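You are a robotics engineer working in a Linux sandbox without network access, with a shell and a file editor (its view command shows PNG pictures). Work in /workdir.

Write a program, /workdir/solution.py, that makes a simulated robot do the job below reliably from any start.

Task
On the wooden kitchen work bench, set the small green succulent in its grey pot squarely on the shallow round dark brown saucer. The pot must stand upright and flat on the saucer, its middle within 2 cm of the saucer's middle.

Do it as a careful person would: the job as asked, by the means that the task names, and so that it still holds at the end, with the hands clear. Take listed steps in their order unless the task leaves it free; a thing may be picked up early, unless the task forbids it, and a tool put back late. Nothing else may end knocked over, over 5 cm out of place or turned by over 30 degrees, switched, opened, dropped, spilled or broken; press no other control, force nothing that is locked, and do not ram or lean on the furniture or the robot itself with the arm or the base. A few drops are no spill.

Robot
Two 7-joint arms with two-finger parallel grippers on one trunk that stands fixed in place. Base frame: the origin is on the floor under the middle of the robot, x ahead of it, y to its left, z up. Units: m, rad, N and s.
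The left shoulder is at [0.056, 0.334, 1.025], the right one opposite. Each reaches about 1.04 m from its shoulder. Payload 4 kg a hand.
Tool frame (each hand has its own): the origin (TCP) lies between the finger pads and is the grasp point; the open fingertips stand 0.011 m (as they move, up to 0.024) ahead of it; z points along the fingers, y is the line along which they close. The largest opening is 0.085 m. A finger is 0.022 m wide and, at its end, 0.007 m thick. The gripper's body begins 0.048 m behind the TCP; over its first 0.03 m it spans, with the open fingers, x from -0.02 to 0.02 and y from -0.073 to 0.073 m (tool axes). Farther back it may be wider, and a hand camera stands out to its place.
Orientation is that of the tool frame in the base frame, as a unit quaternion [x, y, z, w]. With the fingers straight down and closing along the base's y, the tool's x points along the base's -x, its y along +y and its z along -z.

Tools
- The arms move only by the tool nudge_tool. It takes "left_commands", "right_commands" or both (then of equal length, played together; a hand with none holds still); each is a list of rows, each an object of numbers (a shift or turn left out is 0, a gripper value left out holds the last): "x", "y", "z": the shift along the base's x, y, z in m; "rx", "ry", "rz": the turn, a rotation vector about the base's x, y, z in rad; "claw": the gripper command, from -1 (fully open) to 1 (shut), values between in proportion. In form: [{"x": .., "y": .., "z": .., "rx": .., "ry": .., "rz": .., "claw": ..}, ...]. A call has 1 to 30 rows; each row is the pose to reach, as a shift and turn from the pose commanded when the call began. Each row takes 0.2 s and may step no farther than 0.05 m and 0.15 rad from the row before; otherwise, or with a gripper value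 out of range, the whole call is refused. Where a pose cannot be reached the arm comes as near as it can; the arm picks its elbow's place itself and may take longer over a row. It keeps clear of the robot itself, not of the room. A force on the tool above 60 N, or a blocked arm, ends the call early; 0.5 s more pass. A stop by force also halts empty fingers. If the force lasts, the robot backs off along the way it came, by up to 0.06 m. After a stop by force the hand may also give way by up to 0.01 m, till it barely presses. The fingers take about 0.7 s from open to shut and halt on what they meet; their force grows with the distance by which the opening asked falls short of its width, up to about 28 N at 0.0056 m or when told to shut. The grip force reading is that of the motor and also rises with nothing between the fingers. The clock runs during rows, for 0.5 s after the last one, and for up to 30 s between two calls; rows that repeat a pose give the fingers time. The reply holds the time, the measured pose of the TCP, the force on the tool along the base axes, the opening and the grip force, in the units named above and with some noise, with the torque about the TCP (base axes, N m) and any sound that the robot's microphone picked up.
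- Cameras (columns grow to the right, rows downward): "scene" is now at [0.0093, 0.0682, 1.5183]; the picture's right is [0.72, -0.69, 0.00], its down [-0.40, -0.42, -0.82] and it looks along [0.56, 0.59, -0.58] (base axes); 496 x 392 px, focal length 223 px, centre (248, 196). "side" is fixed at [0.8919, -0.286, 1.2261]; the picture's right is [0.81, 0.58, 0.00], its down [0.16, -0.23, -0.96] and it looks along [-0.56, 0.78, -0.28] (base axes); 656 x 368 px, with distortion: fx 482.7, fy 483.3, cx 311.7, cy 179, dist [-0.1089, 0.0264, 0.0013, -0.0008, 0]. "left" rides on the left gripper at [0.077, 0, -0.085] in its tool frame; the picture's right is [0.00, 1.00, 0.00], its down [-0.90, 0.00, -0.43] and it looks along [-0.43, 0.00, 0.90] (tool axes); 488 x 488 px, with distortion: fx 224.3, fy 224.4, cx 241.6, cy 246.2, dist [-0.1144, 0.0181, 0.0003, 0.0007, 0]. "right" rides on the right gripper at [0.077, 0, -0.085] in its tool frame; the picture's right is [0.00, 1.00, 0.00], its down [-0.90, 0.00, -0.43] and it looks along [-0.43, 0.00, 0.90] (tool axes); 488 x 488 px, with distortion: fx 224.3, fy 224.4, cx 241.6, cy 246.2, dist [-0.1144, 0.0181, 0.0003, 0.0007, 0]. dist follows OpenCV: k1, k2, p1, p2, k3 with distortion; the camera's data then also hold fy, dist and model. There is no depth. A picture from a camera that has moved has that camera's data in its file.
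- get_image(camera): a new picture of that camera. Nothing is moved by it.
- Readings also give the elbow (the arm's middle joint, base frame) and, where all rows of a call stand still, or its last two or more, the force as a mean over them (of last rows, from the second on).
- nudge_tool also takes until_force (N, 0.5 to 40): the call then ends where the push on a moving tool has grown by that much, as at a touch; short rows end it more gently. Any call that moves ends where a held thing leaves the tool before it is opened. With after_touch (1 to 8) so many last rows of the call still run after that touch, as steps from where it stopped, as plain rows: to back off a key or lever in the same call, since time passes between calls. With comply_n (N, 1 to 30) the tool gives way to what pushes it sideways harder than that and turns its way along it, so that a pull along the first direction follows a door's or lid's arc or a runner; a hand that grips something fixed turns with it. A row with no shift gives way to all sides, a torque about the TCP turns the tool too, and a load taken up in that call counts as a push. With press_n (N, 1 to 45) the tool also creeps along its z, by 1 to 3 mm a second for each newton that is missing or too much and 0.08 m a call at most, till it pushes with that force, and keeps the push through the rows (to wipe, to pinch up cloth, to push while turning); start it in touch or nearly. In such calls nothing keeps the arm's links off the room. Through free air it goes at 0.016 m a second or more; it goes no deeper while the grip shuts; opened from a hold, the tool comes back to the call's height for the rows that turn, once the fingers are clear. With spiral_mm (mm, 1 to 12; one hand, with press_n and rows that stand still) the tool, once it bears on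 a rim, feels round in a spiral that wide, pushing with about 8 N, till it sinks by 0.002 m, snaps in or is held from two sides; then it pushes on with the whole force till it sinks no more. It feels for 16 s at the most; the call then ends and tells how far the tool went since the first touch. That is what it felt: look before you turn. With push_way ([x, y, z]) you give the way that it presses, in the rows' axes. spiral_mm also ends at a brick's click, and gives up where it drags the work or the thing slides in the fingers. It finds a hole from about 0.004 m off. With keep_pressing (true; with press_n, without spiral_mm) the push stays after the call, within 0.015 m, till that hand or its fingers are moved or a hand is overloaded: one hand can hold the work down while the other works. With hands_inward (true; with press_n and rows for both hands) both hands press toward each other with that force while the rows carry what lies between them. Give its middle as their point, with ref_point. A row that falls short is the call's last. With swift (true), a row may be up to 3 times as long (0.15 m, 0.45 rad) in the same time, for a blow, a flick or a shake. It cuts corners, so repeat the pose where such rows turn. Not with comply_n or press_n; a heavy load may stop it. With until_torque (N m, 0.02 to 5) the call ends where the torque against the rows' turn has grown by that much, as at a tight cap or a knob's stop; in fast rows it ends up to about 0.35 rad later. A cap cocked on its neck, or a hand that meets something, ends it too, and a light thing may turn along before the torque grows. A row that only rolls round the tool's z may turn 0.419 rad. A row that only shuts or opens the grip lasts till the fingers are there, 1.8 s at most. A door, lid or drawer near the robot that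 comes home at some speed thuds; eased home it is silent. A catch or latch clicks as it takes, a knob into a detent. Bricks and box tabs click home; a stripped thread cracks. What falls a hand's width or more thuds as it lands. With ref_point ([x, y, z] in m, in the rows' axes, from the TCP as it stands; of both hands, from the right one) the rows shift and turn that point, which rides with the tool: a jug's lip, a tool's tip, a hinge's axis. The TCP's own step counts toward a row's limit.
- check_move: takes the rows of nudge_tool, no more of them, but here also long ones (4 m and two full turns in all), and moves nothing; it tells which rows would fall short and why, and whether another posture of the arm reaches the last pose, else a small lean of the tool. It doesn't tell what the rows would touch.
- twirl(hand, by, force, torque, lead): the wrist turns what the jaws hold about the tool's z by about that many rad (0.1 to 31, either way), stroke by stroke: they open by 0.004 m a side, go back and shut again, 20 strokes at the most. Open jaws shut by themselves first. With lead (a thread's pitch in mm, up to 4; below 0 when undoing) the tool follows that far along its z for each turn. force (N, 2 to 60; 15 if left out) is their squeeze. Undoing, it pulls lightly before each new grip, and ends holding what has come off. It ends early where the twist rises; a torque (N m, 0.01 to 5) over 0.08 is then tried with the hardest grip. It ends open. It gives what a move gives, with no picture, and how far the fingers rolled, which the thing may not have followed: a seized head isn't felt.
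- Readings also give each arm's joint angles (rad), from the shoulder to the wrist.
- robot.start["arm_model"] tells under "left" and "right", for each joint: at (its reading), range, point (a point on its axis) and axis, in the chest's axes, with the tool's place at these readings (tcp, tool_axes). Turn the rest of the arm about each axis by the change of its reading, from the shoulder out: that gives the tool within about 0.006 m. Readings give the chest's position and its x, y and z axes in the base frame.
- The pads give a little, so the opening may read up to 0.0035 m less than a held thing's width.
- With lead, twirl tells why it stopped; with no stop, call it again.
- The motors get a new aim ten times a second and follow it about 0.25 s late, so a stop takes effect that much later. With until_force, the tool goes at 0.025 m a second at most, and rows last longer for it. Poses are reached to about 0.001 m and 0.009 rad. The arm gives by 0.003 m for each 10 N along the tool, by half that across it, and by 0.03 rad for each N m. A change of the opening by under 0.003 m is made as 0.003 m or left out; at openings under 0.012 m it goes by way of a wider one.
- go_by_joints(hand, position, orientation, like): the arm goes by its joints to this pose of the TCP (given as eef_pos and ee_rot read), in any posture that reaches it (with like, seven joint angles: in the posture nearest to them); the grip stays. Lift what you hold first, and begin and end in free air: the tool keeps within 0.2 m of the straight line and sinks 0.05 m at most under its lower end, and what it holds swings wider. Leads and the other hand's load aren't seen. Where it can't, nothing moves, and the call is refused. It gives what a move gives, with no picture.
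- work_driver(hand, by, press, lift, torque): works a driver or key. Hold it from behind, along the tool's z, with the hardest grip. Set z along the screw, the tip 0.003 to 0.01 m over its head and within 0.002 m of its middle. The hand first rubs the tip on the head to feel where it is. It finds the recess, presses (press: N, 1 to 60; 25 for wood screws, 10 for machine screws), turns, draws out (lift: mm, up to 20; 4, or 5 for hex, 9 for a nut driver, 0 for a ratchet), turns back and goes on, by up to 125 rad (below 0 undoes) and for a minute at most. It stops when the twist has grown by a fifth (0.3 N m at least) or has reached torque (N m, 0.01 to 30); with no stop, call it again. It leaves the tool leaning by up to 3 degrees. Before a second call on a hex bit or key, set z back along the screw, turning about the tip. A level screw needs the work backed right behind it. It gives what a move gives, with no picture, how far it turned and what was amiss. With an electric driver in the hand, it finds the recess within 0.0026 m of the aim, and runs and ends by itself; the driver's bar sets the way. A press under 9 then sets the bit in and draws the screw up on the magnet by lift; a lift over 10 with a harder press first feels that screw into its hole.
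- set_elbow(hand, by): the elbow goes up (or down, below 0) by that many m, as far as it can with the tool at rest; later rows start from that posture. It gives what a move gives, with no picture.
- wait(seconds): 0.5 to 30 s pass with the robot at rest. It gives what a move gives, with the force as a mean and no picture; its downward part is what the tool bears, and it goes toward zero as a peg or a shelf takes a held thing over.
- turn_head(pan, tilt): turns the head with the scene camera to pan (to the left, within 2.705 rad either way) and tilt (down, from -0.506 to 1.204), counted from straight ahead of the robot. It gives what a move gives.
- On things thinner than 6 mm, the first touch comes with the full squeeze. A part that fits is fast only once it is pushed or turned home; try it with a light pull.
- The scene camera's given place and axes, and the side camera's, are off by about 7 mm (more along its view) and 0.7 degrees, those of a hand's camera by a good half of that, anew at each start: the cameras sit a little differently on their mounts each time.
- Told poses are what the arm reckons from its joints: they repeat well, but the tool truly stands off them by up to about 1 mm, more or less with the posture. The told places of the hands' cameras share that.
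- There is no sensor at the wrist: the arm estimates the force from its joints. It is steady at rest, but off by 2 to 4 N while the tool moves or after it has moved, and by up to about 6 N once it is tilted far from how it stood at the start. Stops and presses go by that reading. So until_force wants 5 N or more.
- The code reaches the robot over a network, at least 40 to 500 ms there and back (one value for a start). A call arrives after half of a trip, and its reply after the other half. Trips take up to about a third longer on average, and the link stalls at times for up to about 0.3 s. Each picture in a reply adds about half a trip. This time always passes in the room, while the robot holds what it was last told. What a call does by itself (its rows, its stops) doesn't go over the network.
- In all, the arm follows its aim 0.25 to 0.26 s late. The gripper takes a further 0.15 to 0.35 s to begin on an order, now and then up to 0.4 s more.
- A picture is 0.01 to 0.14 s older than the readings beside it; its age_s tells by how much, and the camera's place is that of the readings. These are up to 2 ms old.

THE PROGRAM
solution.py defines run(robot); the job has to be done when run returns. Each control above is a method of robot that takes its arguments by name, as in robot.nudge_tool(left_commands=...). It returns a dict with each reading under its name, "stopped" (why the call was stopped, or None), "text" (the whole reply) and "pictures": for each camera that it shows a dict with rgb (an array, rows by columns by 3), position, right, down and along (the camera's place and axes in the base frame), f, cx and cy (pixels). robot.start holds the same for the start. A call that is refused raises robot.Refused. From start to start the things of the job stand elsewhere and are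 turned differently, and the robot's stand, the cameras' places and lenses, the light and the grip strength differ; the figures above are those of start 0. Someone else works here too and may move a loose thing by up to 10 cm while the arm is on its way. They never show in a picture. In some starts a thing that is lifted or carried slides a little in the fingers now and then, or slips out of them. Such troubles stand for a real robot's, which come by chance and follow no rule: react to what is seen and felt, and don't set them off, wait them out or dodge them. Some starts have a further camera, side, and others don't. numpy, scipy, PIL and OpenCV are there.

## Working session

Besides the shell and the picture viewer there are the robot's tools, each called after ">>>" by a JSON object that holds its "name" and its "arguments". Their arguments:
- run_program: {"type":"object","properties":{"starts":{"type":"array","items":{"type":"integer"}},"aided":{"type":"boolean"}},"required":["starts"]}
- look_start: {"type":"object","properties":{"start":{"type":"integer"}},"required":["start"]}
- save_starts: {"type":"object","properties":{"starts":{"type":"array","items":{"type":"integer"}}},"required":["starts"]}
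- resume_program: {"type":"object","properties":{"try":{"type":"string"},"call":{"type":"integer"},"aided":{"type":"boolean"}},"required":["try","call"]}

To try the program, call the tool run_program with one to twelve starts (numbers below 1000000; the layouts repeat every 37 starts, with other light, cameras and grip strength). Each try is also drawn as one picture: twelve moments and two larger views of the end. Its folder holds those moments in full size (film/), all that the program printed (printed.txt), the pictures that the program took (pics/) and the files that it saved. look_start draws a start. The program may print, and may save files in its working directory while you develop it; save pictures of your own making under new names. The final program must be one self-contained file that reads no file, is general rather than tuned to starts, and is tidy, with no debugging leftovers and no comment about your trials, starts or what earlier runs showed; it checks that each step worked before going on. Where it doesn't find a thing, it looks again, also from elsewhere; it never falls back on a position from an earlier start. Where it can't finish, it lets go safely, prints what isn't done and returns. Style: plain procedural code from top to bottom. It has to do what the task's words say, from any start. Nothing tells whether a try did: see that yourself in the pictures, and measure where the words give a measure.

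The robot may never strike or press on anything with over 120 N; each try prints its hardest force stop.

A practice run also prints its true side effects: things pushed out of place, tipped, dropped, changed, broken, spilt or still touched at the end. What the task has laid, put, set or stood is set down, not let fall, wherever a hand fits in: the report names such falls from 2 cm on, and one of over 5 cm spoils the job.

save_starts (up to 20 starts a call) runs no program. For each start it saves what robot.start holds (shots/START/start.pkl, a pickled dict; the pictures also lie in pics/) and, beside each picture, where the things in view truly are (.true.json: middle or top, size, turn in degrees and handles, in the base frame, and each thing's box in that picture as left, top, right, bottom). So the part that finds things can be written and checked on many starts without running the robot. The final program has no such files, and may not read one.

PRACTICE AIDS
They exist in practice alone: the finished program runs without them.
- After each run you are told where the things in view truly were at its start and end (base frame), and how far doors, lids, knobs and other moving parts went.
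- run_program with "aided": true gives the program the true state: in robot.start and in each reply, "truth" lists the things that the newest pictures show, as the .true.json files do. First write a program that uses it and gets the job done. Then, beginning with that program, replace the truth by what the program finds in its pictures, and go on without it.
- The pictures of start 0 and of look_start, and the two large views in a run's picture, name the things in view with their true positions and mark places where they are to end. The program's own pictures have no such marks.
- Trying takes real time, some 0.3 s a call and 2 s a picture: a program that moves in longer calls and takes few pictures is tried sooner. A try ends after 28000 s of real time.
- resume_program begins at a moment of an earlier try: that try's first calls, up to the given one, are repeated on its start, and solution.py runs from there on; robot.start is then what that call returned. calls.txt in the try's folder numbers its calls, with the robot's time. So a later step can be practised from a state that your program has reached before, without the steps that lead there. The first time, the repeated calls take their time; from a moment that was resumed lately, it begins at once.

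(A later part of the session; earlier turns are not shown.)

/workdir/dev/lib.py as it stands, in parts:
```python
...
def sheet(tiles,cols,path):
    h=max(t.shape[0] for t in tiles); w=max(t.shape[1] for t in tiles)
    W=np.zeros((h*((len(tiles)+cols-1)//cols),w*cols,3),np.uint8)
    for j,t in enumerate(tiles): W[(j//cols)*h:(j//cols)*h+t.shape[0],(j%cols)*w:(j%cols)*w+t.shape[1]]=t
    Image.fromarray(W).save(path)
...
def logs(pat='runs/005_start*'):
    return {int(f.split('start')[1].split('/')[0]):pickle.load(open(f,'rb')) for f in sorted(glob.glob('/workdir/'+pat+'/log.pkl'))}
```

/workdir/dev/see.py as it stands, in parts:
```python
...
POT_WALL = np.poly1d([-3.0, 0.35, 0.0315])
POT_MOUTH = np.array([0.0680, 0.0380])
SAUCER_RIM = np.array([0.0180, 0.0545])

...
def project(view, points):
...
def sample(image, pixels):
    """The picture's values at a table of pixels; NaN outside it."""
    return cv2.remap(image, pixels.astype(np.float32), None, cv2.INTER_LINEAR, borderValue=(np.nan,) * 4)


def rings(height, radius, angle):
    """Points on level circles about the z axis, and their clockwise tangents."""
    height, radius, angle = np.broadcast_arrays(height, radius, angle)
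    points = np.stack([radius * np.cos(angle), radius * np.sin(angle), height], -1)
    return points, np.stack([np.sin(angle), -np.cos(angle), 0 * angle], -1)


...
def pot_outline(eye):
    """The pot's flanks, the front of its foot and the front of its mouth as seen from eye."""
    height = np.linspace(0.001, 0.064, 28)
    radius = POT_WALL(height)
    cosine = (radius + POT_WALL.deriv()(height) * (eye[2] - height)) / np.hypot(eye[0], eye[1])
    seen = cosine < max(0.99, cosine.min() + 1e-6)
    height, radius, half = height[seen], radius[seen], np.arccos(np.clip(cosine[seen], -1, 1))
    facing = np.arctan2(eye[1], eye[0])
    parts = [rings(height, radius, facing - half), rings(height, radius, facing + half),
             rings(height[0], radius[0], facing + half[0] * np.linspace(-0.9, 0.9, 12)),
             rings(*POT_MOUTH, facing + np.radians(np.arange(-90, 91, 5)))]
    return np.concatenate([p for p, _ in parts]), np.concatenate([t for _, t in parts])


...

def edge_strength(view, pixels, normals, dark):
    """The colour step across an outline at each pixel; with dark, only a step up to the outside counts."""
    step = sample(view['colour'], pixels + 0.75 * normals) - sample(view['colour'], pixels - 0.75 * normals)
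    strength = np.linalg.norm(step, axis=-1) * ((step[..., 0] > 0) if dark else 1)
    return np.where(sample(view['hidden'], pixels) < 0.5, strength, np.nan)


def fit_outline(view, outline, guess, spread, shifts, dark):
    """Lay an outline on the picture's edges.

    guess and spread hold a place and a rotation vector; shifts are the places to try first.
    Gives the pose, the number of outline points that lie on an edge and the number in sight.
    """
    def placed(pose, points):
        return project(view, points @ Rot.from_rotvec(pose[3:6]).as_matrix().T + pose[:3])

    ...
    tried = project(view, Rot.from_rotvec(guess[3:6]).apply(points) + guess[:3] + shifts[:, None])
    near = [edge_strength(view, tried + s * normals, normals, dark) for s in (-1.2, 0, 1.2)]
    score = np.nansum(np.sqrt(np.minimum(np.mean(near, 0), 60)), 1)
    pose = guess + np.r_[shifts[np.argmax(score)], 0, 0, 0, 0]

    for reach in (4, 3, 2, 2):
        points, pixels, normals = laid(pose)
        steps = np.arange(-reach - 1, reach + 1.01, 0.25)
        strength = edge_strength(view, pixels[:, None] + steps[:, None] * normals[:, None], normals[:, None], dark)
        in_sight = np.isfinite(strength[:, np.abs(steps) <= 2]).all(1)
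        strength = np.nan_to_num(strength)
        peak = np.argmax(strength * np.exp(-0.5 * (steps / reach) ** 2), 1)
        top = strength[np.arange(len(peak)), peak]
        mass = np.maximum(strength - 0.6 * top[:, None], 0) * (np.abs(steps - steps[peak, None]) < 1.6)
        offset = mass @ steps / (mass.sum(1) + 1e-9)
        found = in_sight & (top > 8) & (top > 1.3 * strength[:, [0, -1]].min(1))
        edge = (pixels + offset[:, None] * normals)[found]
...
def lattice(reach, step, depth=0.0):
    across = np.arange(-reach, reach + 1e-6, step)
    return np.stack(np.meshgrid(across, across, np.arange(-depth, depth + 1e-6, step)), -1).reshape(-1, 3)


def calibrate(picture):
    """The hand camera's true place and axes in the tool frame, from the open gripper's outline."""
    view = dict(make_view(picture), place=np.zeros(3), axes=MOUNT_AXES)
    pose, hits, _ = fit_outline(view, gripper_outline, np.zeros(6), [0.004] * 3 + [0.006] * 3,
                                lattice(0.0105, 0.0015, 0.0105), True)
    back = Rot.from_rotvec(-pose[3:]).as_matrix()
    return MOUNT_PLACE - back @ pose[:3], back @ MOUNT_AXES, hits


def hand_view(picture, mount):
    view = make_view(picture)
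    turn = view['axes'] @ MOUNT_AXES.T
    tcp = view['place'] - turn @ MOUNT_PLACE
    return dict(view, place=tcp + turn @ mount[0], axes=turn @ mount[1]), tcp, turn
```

```bash
cd /workdir && cat > dev/t2.py <<'E'
import sys,time; sys.path.insert(0,'/workdir/dev')
from lib import *
import see
from see import *
np.set_printoptions(precision=2,suppress=True)
def draw(view,box=None,k=4):
    pix,edge,miss=view['debug'][:3]
    c=pix.mean(0); h=int(max(np.ptp(pix,axis=0))/2*1.25+8); x0,y0=int(c[0]-h),int(c[1]-h); k=480/(2*h)
    M=np.array([[k,0,-x0*k],[0,k,-y0*k]]); im=cv2.warpAffine(view['colour'].astype(np.uint8),M,(480,480),flags=cv2.INTER_CUBIC)
    for u in pix: cv2.circle(im,tuple(np.round((u-[x0,y0])*k).astype(int)),1,(0,0,255),-1)
    for u,m in zip(edge,miss): cv2.circle(im,tuple(np.round((u-[x0,y0])*k).astype(int)),1,(0,255,255) if abs(m)<.8 else (255,0,255),-1)
    return im
def leaves(view):
    t=view['tones']; return cv2.dilate(((t[...,1]>0.17)&(t[...,1]>t[...,2]+0.05)).astype(np.float32),np.ones((3,3)))
if __name__=='__main__':
    L=logs(); data=[]
    for i,l in L.items():
        mt=calibrate(l[1]['pic'])
        for e in l:
            if e['cam']=='left' and e['tag'] in('app0.11','app0.035','lookout') or (e['tag'] in('out','out2') and i not in(3,17)):
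                v,tcp,turn=hand_view(e['pic'],mt); v['hidden']=leaves(v)
                data.append((i,e['tag'],v,np.r_[e['pot']['centre'][:2],0.8555 if 'out' in e['tag'][:3] else 0.85],e['dish'] and np.r_[e['dish']['centre'][:2],0.85]))
    for rnd in range(4):
        obs=[]; tiles=[]
        for i,tag,v,P,D in data:
            pose,hits,n=fit_outline(v,pot_outline,np.r_[P,0,0,0],[.001,.001,.0005,1e-3,1e-3,1e-6],lattice(0.001,0.001),False)
            if rnd==3: print(i,tag,1e3*(pose[:3]-P),hits,n)
            tiles.append(draw(v)); obs.append((v,P)+v['debug'][1:])
        def F(q):
            W=np.poly1d(q[:4]); out=[]
            for j,(v,P,edge,miss,pts,nrm) in enumerate(obs):
                mouth=np.abs(pts[:,2]-see.POT_MOUTH[0])<1e-7; a=np.arctan2(pts[:,1],pts[:,0])
                z=np.where(mouth,q[4],pts[:,2]); r=np.where(mouth,q[5],W(z)); d=q[6+3*j:9+3*j]
                out+=[((project(v,rings(z,r,a)[0]+P+d)-edge)*nrm).sum(1)/0.5,d/0.0005]
            return np.concatenate(out)
        c=np.r_[np.zeros(4),see.POT_WALL.coeffs][-4:]
        s=least_squares(F,np.r_[c,see.POT_MOUTH,np.zeros(3*len(obs))],loss='cauchy',x_scale=np.r_[10,1,.03,.001,.001,.001,np.full(3*len(obs),.001)],max_nfev=12)
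        see.POT_WALL=np.poly1d(s.x[:4]); see.POT_MOUTH=s.x[4:6]
        print([float('%.5g'%a) for a in s.x[:6]],1e3*see.POT_WALL(np.arange(0,0.07,0.008)))
    sheet(tiles[:16],4,'/tmp/a.png')
E
python3 dev/t2.py
```

```text
[-1.4714, -3.2849, 0.33024, 0.03336, 0.064197, 0.038038] [33.36 35.79 37.8  39.37 40.52 41.22 41.48 41.29 40.66]
[3.7589, -3.6526, 0.32661, 0.033511, 0.063892, 0.037996] [33.51 35.89 37.82 39.3  40.35 40.97 41.19 41.01 40.44]
[5.3763, -3.7778, 0.32821, 0.033497, 0.06398, 0.038019] [33.5  35.88 37.8  39.27 40.31 40.93 41.14 40.97 40.44]
0 lookout [-0.1   0.83  0.04] 64 84
0 app0.11 [-0.27  1.35 -0.12] 94 101
0 app0.035 [-0.06  0.95  0.29] 80 102
0 out [0.08 0.79 1.15] 69 101
0 out2 [0.9  1.45 0.56] 66 97
1 lookout [ 1.35 -0.54  0.17] 58 73
1 app0.11 [ 1.33 -0.68  0.22] 69 86
1 app0.035 [ 0.88 -0.53  0.63] 64 86
1 out [ 0.71 -0.74  1.11] 62 84
1 out2 [ 1.08 -1.45  0.76] 59 82
13 lookout [-0.22  0.9  -0.06] 47 64
13 app0.11 [ 0.03  1.66 -0.19] 73 85
13 app0.035 [-0.04  1.31  0.05] 55 88
13 out [0.17 0.5  0.02] 67 89
13 out2 [ 0.39  0.54 -0.17] 76 85
17 lookout [-0.85  2.41  0.07] 61 73
17 app0.11 [-1.    2.46  0.  ] 72 88
17 app0.035 [-0.98  2.48  0.44] 67 88
18 lookout [ 1.2  -1.94  0.07] 48 73
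18 app0.11 [ 1.11 -0.5   0.79] 61 87
18 app0.035 [ 1.32 -0.19  1.23] 57 89
18 app0.035 [ 1.18 -0.95  1.12] 60 89
18 out [ 0.33 -0.68  1.9 ] 54 88
18 out2 [ 1.58 -2.07  1.52] 50 84
3 lookout [ 1.29 -0.63  0.23] 52 69
3 app0.11 [ 0.84 -0.69  0.23] 68 86
3 app0.035 [ 0.82 -0.62  0.67] 80 95
9 lookout [1.97 0.33 0.2 ] 50 57
9 app0.11 [1.68 0.09 0.13] 61 78
9 app0.035 [ 1.19 -0.41  0.48] 68 87
9 out [ 1.58 -0.33  0.02] 71 86
9 out2 [ 1.86 -0.32  0.2 ] 68 77
[4.8487, -3.7289, 0.32676, 0.033528, 0.063912, 0.03803] [33.53 35.91 37.82 39.29 40.33 40.94 41.16 40.98 40.44]
```

View /tmp/a.png

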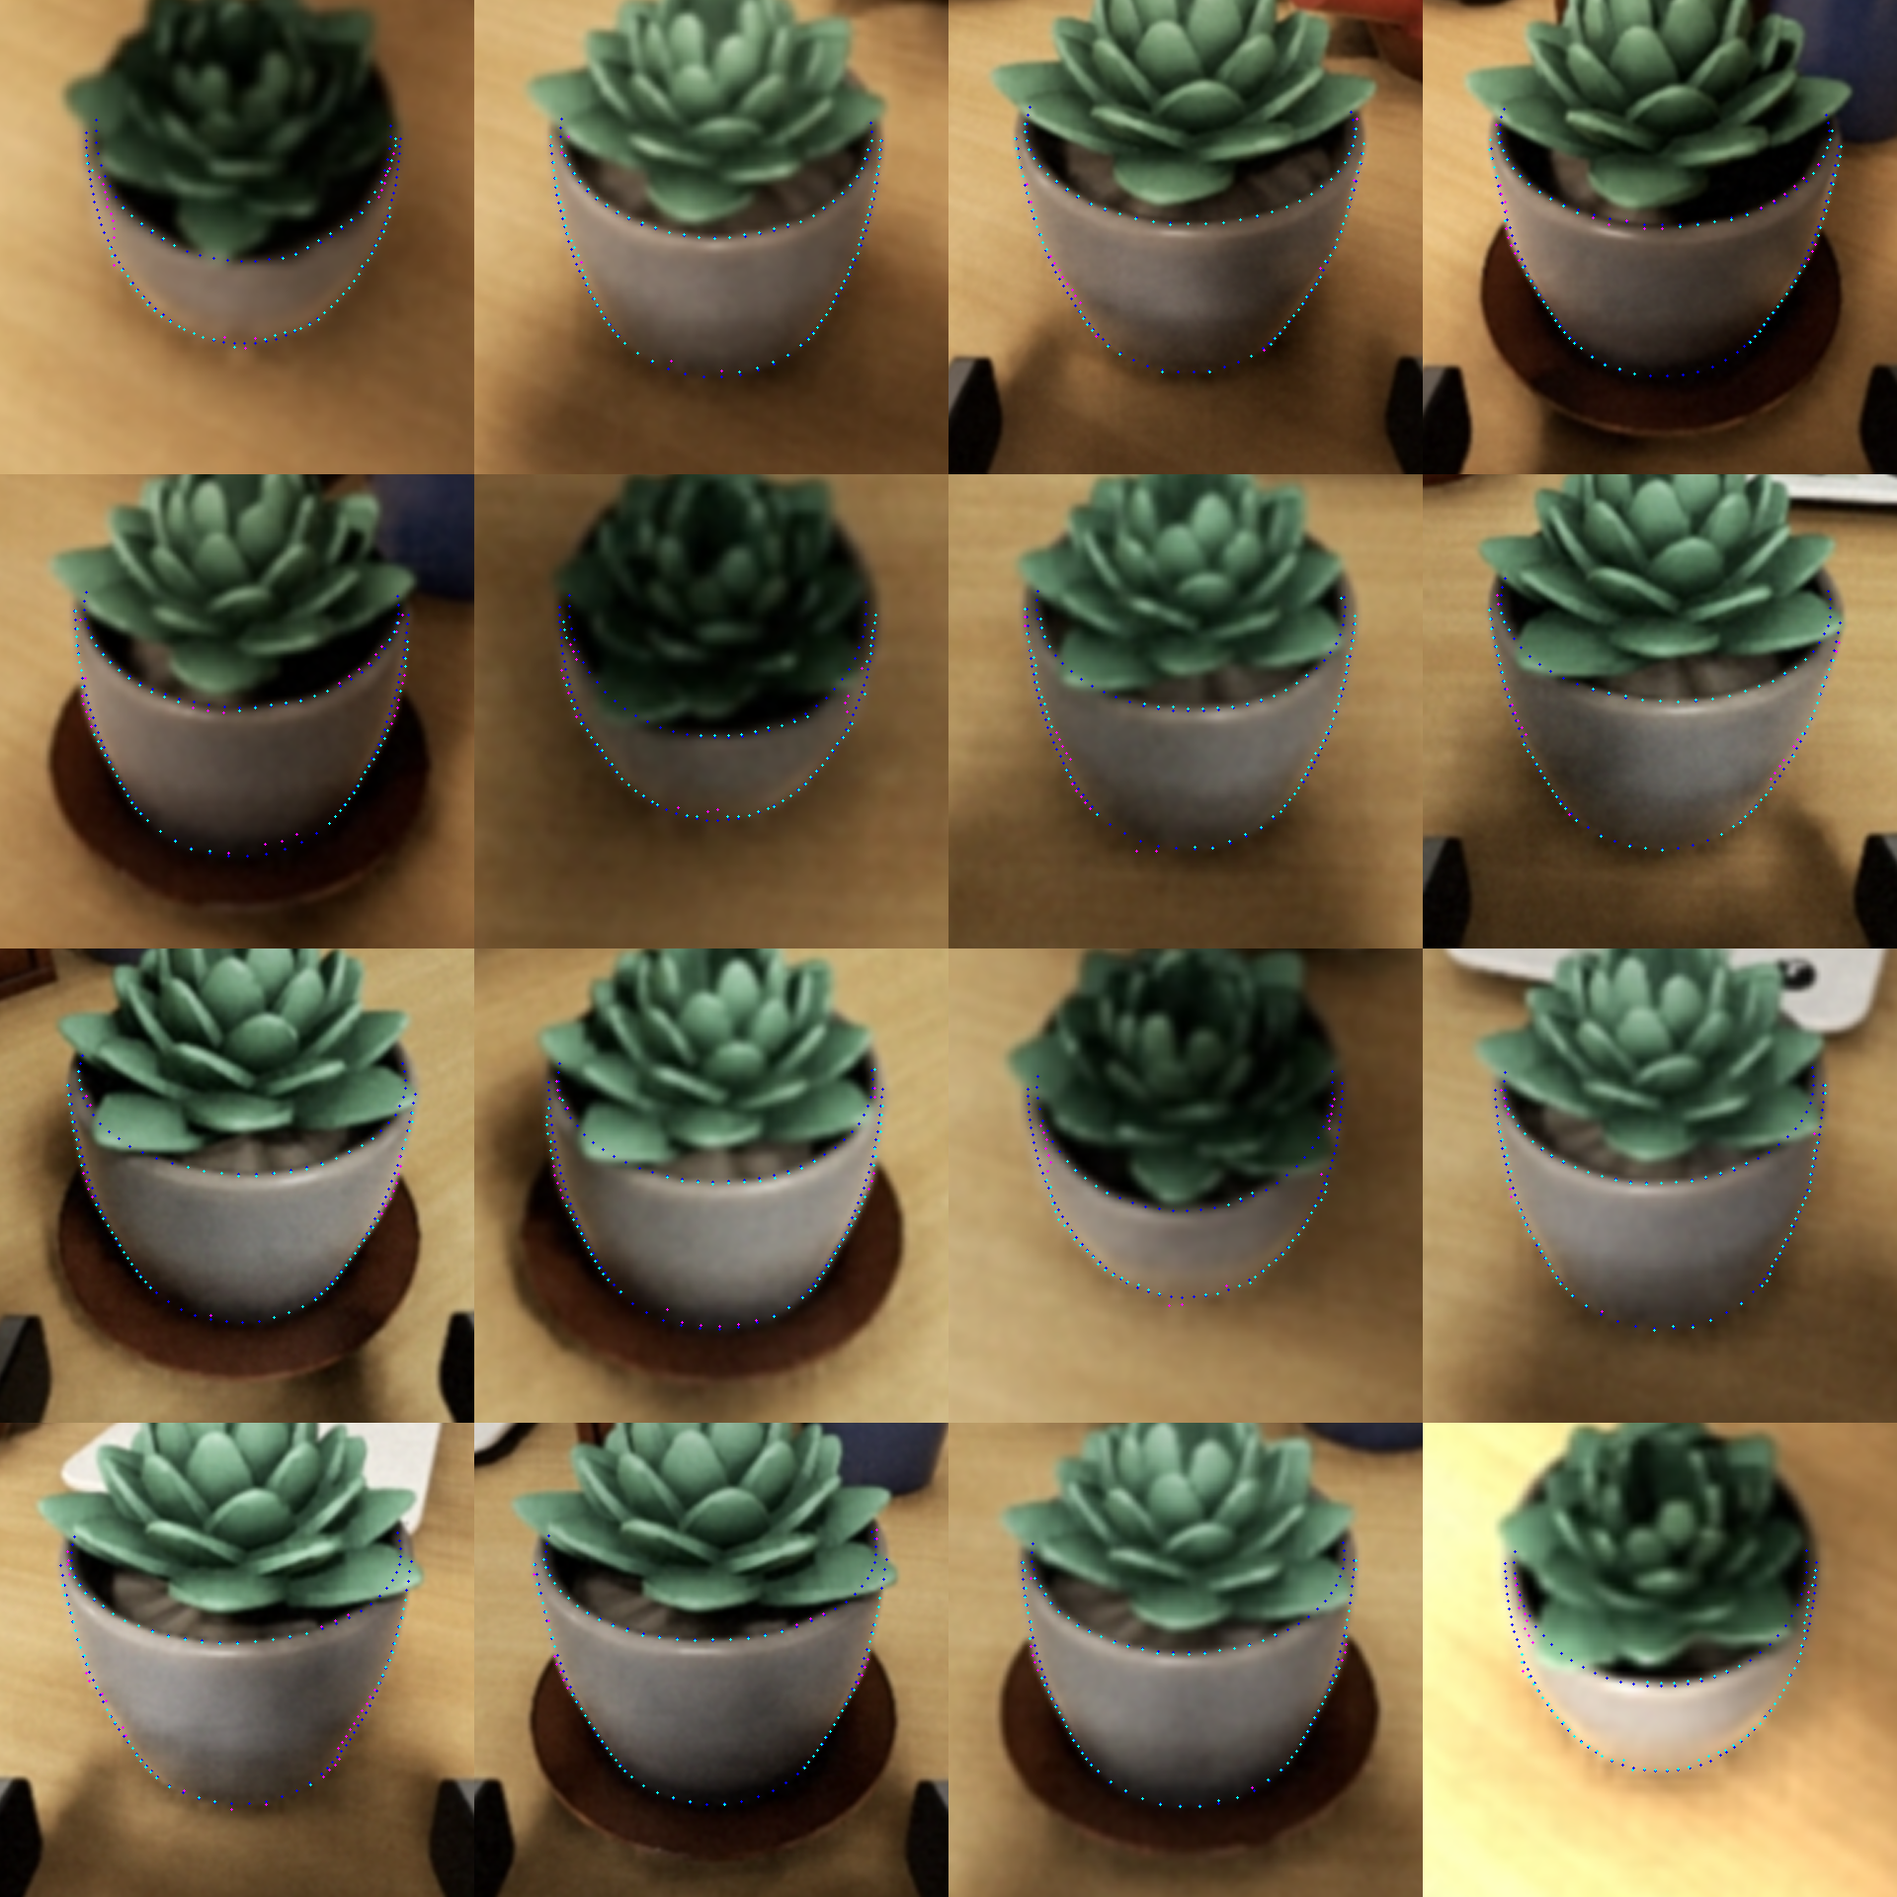

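```bash
cd /workdir && sed -i 's/^POT_WALL = .*/POT_WALL = np.poly1d([4.85, -3.73, 0.3268, 0.0336])/; s/^POT_MOUTH = .*/POT_MOUTH = np.array([0.0640, 0.0380])/; s/height = np.linspace(0.001, 0.064, 28)/height = np.linspace(0.001, 0.061, 28)/' dev/see.py && cat > dev/t3.py <<'E'
import sys,time; sys.path.insert(0,'/workdir/dev')
from t2 import *
L=logs(); data=[]
for i,l in L.items():
    mt=calibrate(l[1]['pic'])
    for e in l:
        if e['cam']=='left' and e['dish'] and (e['tag'] in('lookout','app0.11') or i not in (3,17) and e['tag'] in('out','out2','carry','lift')):
            v,tcp,turn=hand_view(e['pic'],mt); D=np.r_[e['dish']['centre'][:2],0.85]
            u=project(v,D)
            if u.min()>0 and u.max()<488: data.append((i,e['tag'],v,D))
for rnd in range(3):
    obs=[]; tiles=[]
    for i,tag,v,D in data:
        pose,hits,n=fit_outline(v,saucer_outline,np.r_[D,0,0,0],[.003,.003,.0005,1e-3,1e-3,1e-6],lattice(0.002,0.001),True)
        if rnd==2: print(i,tag,1e3*(pose[:3]-D),hits,n)
        tiles.append(draw(v))
        if hits>45: obs.append((v,D,i)+v['debug'][1:])
    ids=sorted(L)
    def F(q):
        out=[]
        for j,(v,P,i,edge,miss,pts,nrm) in enumerate(obs):
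            a=np.arctan2(pts[:,1],pts[:,0]); k=ids.index(i); d=q[2+3*k:5+3*k]
            out+=[((project(v,rings(q[0],q[1],a)[0]+P+d)-edge)*nrm).sum(1)/0.5]
        return np.concatenate(out+[q[2:]/0.0003])
    s=least_squares(F,np.r_[see.SAUCER_RIM,np.zeros(3*len(ids))],loss='cauchy',x_scale=.001); see.SAUCER_RIM=s.x[:2]; print(1e3*s.x)
sheet(tiles[:20],5,'/tmp/a.png')
E
python3 dev/t3.py
```

```text
[16.48 54.49  0.69  1.33 -0.02  1.11 -1.38 -0.48  0.84 -0.11  0.8   2.25 -0.51  0.13  0.83  0.06 -0.77 -0.    0.   -0.    1.12 -1.44  0.05]
[16.41 54.48  0.69  1.34  0.02  1.1  -1.39 -0.42  0.82 -0.11  0.89  2.25 -0.52  0.15  0.81  0.08 -0.63  0.    0.    0.    1.12 -1.57  0.03]
0 carry [ 0.27  0.77 -0.25] 25 55
0 out [ 0.63  1.26 -0.04] 72 120
0 out2 [1.23 1.89 0.08] 71 120
1 lookout [0.15 3.93 0.44] 59 120
1 app0.11 [0.48 8.17 0.01] 24 77
1 carry [ 1.11 -1.22 -0.11] 60 120
1 out [ 0.82 -1.09 -0.19] 59 120
1 out2 [ 0.78 -1.44  0.01] 71 120
13 lookout [0.89 0.44 0.23] 30 120
13 app0.11 [2.11 1.93 0.51] 33 111
13 carry [6.35 1.05 0.12] 17 58
13 out [ 0.5   0.25 -0.29] 72 120
13 out2 [ 0.51  0.46 -0.  ] 82 120
18 lookout [ 7.08 16.71 -0.56] 55 70
18 carry [ 1.24 -1.86 -0.17] 81 120
18 out [ 0.72 -1.16 -0.12] 51 120
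18 out2 [ 1.18 -1.98  0.04] 64 120
3 lookout [ 1.35 -0.47  0.13] 99 120
3 app0.11 [ 2.48 -1.63  0.46] 80 120
9 carry [5.73 1.48 0.69] 28 91
9 out [ 2.12 -0.47  0.08] 77 120
9 out2 [ 2.68 -0.75  0.15] 83 120
[16.42 54.47  0.68  1.33  0.02  1.1  -1.38 -0.43  0.8  -0.1   0.89  2.24 -0.51  0.15  0.79  0.09 -0.63 -0.   -0.   -0.    1.11 -1.56  0.03]
```

View /tmp/a.png

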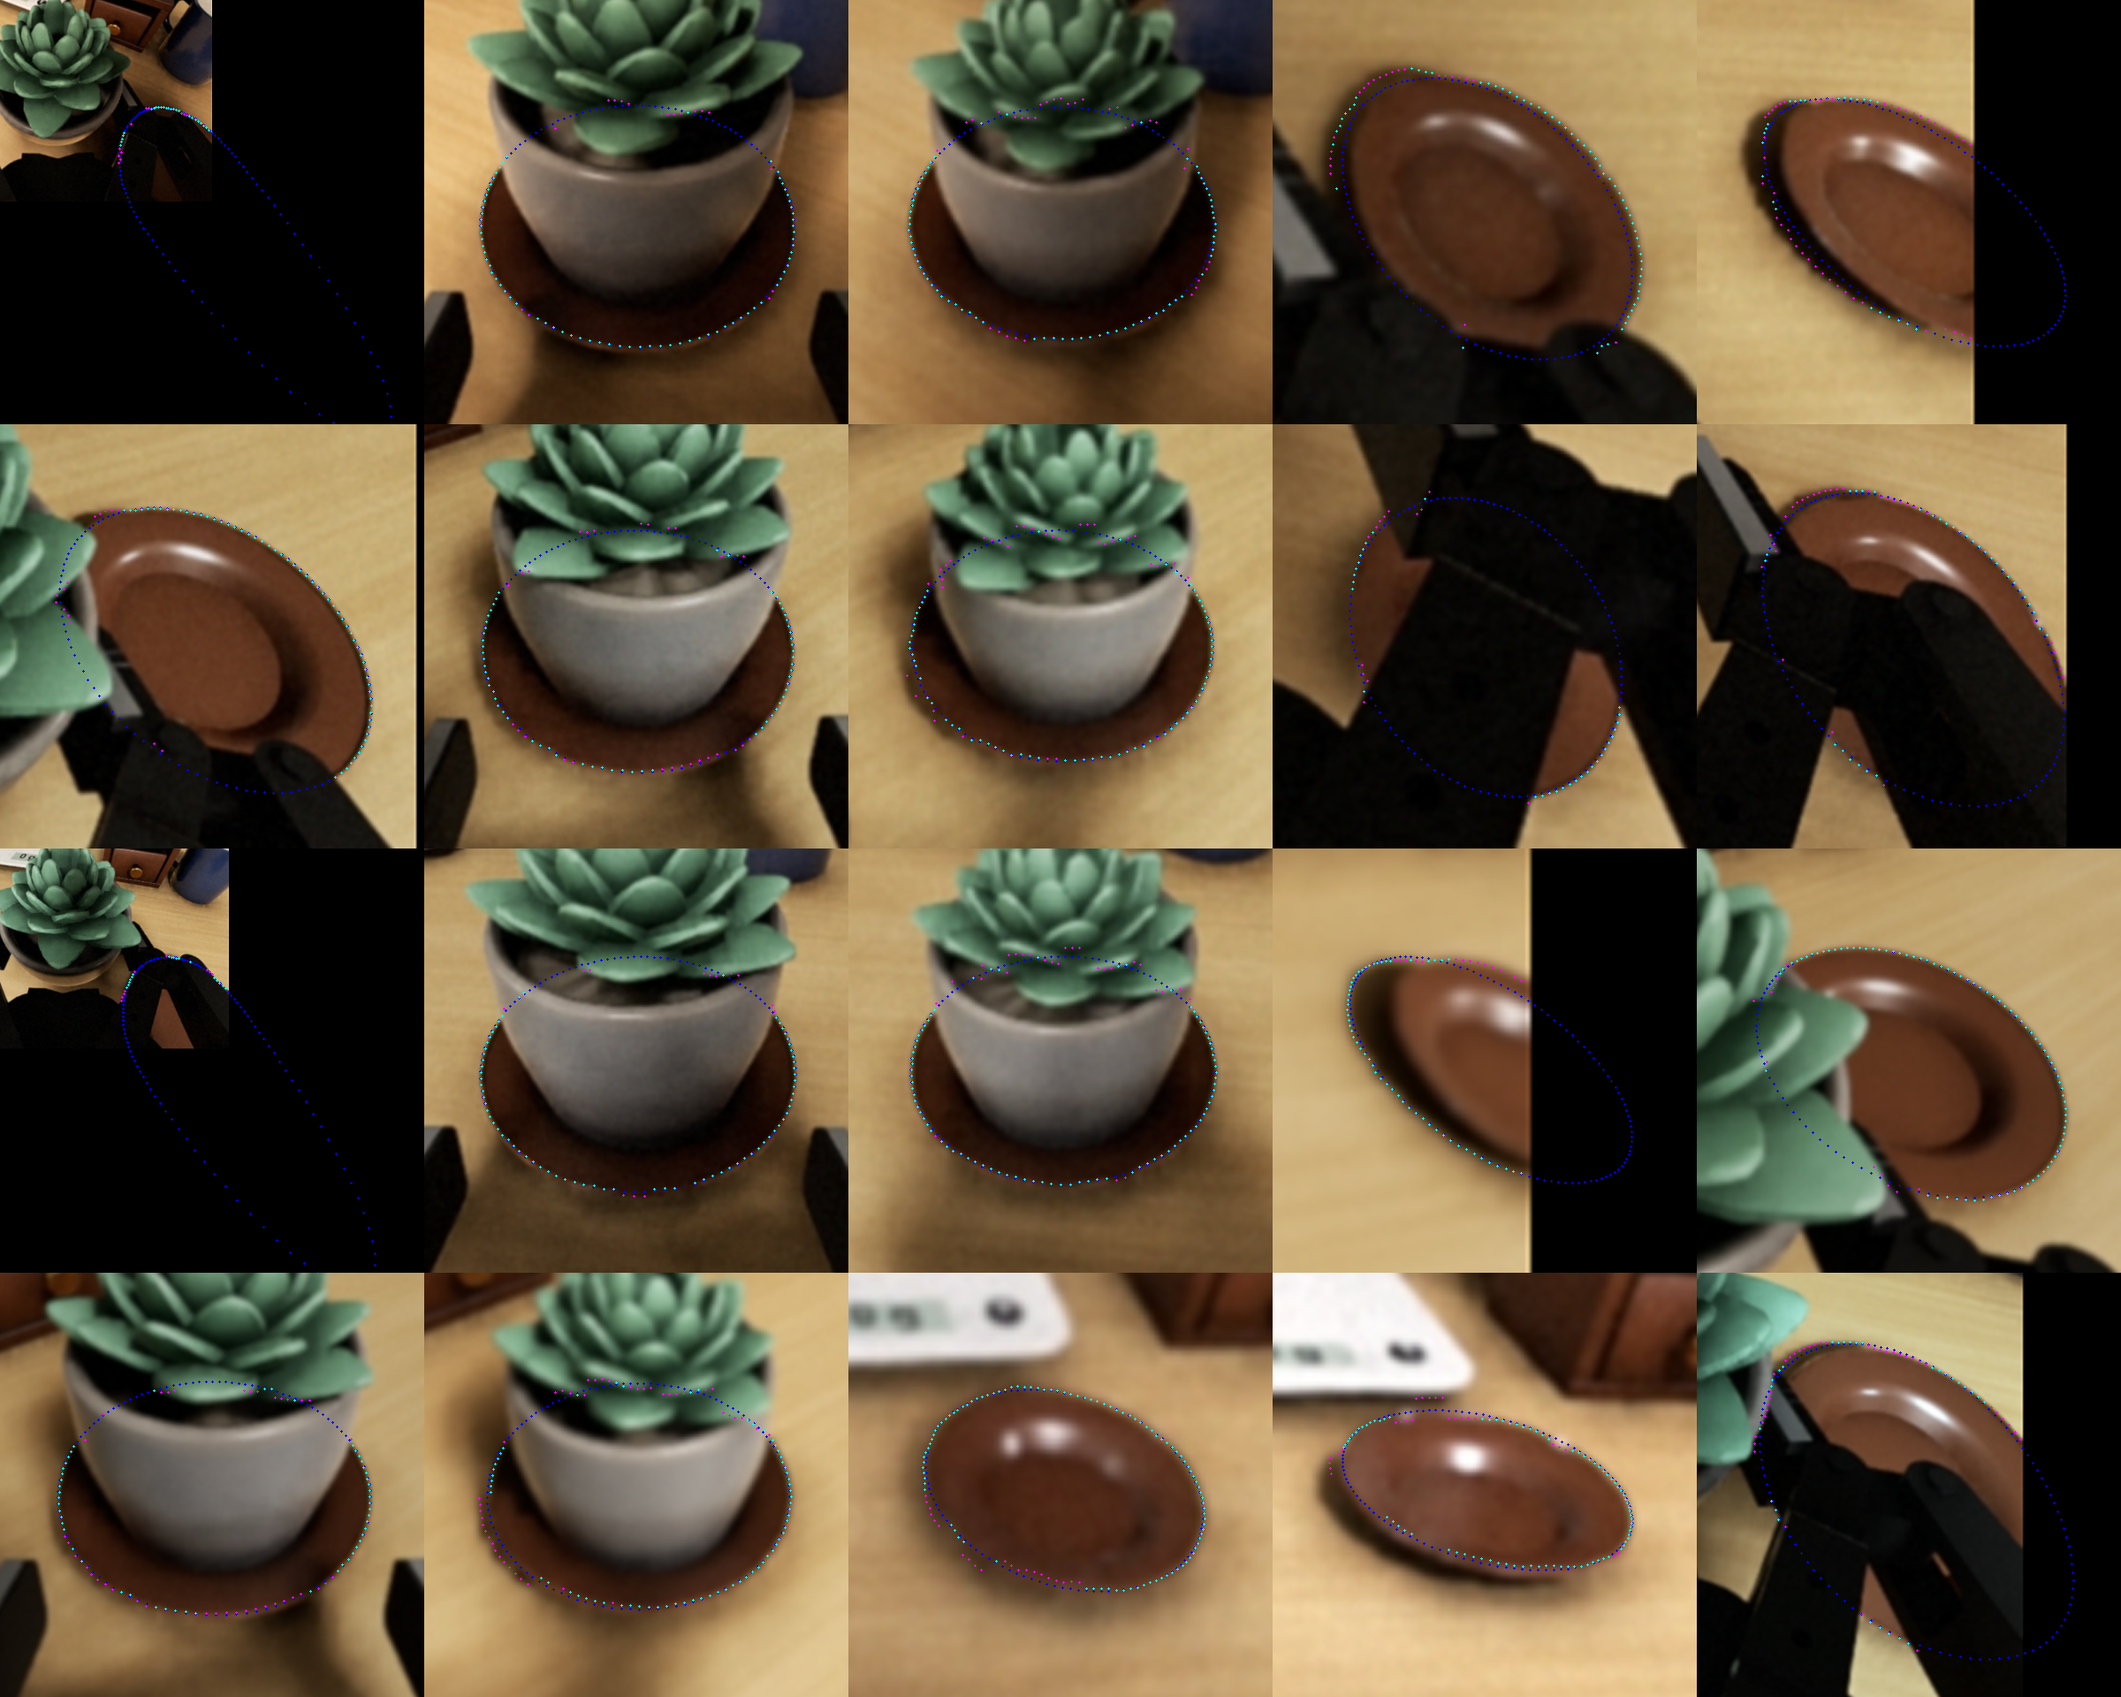

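```bash
cd /workdir && python3 - <<'E'
s=open('dev/see.py').read()
s=s.replace("SAUCER_RIM = np.array([0.0180, 0.0545])","SAUCER_RIM = np.array([0.0164, 0.0545])")
a=s.index("def edge_strength"); b=s.index("def fit_outline")
s=s[:a]+'''def edge_strength(view, pixels, normals, outline):
    """The colour step across an outline at each pixel; 0 where it is of the wrong kind, NaN where hidden."""
    step = sample(view['colour'], pixels + 0.75 * normals) - sample(view['colour'], pixels - 0.75 * normals)
    strength = np.linalg.norm(step, axis=-1)
    if outline is not pot_outline:
        strength *= step[..., 0] > 0
    if outline is saucer_outline:
        change = sample(view['tones'], pixels + 2 * normals) - sample(view['tones'], pixels - 2 * normals)
        strength *= np.clip((change[..., 1] - 0.06) / 0.08, 0, 1)
    return np.where(sample(view['hidden'], pixels) < 0.5, strength, np.nan)


'''+s[b:]
s=s.replace("spread, shifts, dark)","spread, shifts)").replace("normals, dark)","normals, outline)").replace("normals[:, None], dark)","normals[:, None], outline)").replace("0.0105), True)","0.0105))")
s+='''

def without_pot(view, foot, turn=np.zeros(3)):
    """The view with the pot and its plant marked as hiding what is behind."""
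    height = np.array([0.0, 0.02, 0.04, 0.064, 0.085, 0.105])[:, None]
    radius = np.array([0.035, 0.040, 0.042, 0.043, 0.046, 0.022])[:, None]
    points = rings(height, radius, np.radians(np.arange(0, 360, 10)))[0].reshape(-1, 3)
    pixels = project(view, Rot.from_rotvec(turn).apply(points) + foot)
    hidden = cv2.fillConvexPoly(view['hidden'].copy(), cv2.convexHull(np.round(pixels).astype(np.int32)), 1.0)
    return dict(view, hidden=hidden)
'''
open('dev/see.py','w').write(s)
E
sed -i 's/,False)$/)/; s/,True)$/)/' dev/t2.py dev/t3.py
cat > dev/t4.py <<'E'
import sys,time; sys.path.insert(0,'/workdir/dev')
from t2 import *
L=logs(); rng=np.random.default_rng(0); tiles=[]
for i,l in L.items():
    if i in(3,17): continue
    mt=calibrate(l[1]['pic'])
    for e in l:
        if e['cam']=='left' and e['tag'] in('hover','hover2','down','carry','out','out2'):
            v,tcp,turn=hand_view(e['pic'],mt); D=np.r_[e['dish']['centre'][:2],0.85]
            u=np.r_[turn[:2,2],0]; u/=np.linalg.norm(u)
            foot=tcp+0.006*u-[0,0,0.035] if 'out' not in e['tag'] else D+[0,0,.0055]
            v=without_pot(v,foot); out=[]
            for k in range(6):
                g=D+np.r_[rng.uniform(-.015,.015,2),0]
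                pose,hits,n=fit_outline(v,saucer_outline,np.r_[g,0,0,0],[.02,.02,.0005,1e-3,1e-3,1e-6],lattice(0.024,0.0015))
                out.append(np.r_[1e3*(pose[:3]-D),hits,n])
            out=np.array(out); print(i,f"{e['tag']:7s}",np.median(out,0),'spread',np.ptp(out,axis=0), 'rel',1e3*(pose[:2]-foot[:2]),1e3*(D[:2]-e['pot']['centre'][:2]))
            if e['tag'] in('hover','carry','down'): tiles.append(draw(v))
sheet(tiles[:15],3,'/tmp/a.png')
E
python3 dev/t4.py
```

```text
0 carry   [ 0.02  1.63  0.   17.   47.  ] spread [0.01 0.01 0.01 0.   0.  ] rel [   4.11 -123.4 ] [   4. -124.]
0 hover   [ 0.05  0.69  0.01 11.   40.  ] spread [0.01 0.04 0.   0.   0.  ] rel [0.71 0.61] [0. 0.]
0 hover2  [ 0.21  0.76 -0.    9.   37.  ] spread [0.01 0.03 0.   0.   0.  ] rel [0.66 0.1 ] [0. 0.]
0 down    [-0.39  1.51  0.    4.   38.  ] spread [30.88 13.36  0.02  7.   10.  ] rel [-29.72   7.6 ] [0. 0.]
0 out     [ 0.6   1.24 -0.07 65.   69.  ] spread [0.   0.   0.01 0.   0.  ] rel [0.6  1.24] [0. 0.]
0 out2    [ 1.2   1.66  0.16 59.   72.  ] spread [0.03 0.01 0.02 2.   0.  ] rel [1.18 1.67] [0. 0.]
1 carry   [ 1.12 -0.9  -0.07 51.   73.  ] spread [0.   0.03 0.01 0.   0.  ] rel [ -13.33 -125.58] [ -15. -125.]
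1 hover   [ 1.15 -0.75 -0.03  7.   41.  ] spread [0.01 0.01 0.   0.   0.  ] rel [ 0.92 -0.9 ] [-1.  0.]
1 hover2  [ 0.93 -0.94 -0.06 10.   43.  ] spread [0.   0.01 0.   0.   0.  ] rel [ 1.66 -0.86] [0. 0.]
1 down    [ 0.59  1.37  0.13  6.   43.  ] spread [0.41 2.83 0.13 2.   3.  ] rel [ 1.24 -1.51] [0. 0.]
1 out     [ 0.69 -1.02 -0.27 50.   70.  ] spread [0.01 0.01 0.01 2.   0.  ] rel [ 0.69 -1.02] [0. 0.]
1 out2    [ 0.68 -1.42 -0.06 61.   73.  ] spread [0.01 0.01 0.01 0.   0.  ] rel [ 0.68 -1.43] [0. 0.]
13 carry   [ 6.72  0.61  0.01  6.5  58.  ] spread [9.69 2.31 0.13 5.   6.  ] rel [-97.57 -53.45] [-114.  -51.]
13 hover   [ 0.63  0.31 -0.26 20.   47.  ] spread [0.01 0.01 0.   0.   0.  ] rel [ 0.81 -1.36] [ 0. -1.]
13 hover2  [ 0.46  0.04 -0.02 21.   48.  ] spread [0.01 0.   0.01 0.   0.  ] rel [ 0.24 -0.6 ] [0. 0.]
13 down    [-1.28  0.1  -0.    4.   48.  ] spread [32.8   5.82  0.03  0.    1.  ] rel [-32.94   5.15] [0. 0.]
13 out     [ 0.46  0.27 -0.36 65.   71.  ] spread [0.01 0.01 0.01 0.   0.  ] rel [0.46 0.27] [0. 0.]
13 out2    [ 0.47  0.51 -0.   71.   74.  ] spread [0.01 0.01 0.02 0.   0.  ] rel [0.47 0.51] [0. 0.]
18 carry   [ 1.42 -1.2   0.2  53.   53.  ] spread [0.01 0.03 0.01 0.   0.  ] rel [   2.4  -125.81] [   0. -125.]
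18 hover   [ 1.02 -0.63  0.    8.   43.  ] spread [0.18 0.77 0.08 1.   1.  ] rel [1.38 1.36] [0. 2.]
18 hover2  [ 1.16 -0.47  0.    8.   42.  ] spread [0.01 0.04 0.   0.   0.  ] rel [ 2.   -1.09] [ 0. -1.]
18 down    [ 0.36 -0.54  0.01  8.   43.  ] spread [0.07 0.34 0.01 0.   1.  ] rel [ 1.51 -0.4 ] [0. 0.]
18 out     [ 0.64 -1.12 -0.29 49.   70.  ] spread [0.03 0.03 0.01 1.   0.  ] rel [ 0.64 -1.11] [0. 0.]
18 out2    [ 1.24 -2.23 -0.13 58.   73.  ] spread [0.02 0.04 0.01 2.   0.  ] rel [ 1.23 -2.23] [0. 0.]
9 carry   [ 1.98 -0.28  0.2  30.   57.  ] spread [0.02 0.02 0.01 0.   0.  ] rel [ -73.29 -100.7 ] [ -75. -101.]
9 hover   [ 1.89 -1.06 -0.37 21.   46.  ] spread [0.01 0.   0.01 0.   0.  ] rel [ 1.72 -0.88] [0. 0.]
9 hover2  [ 1.84 -1.11 -0.32 21.   46.  ] spread [0. 0. 0. 0. 0.] rel [ 1.55 -1.01] [0. 0.]
9 down    [ 1.57 -0.42 -0.02 12.   45.  ] spread [0.   0.01 0.01 0.   0.  ] rel [ 1.06 -0.69] [0. 0.]
9 out     [ 2.11 -0.44  0.01 69.   70.  ] spread [0.   0.   0.01 0.   0.  ] rel [ 2.11 -0.44] [0. 0.]
9 out2    [ 2.55 -0.66  0.09 72.   72.  ] spread [0.01 0.01 0.01 0.   0.  ] rel [ 2.56 -0.66] [0. 0.]
```

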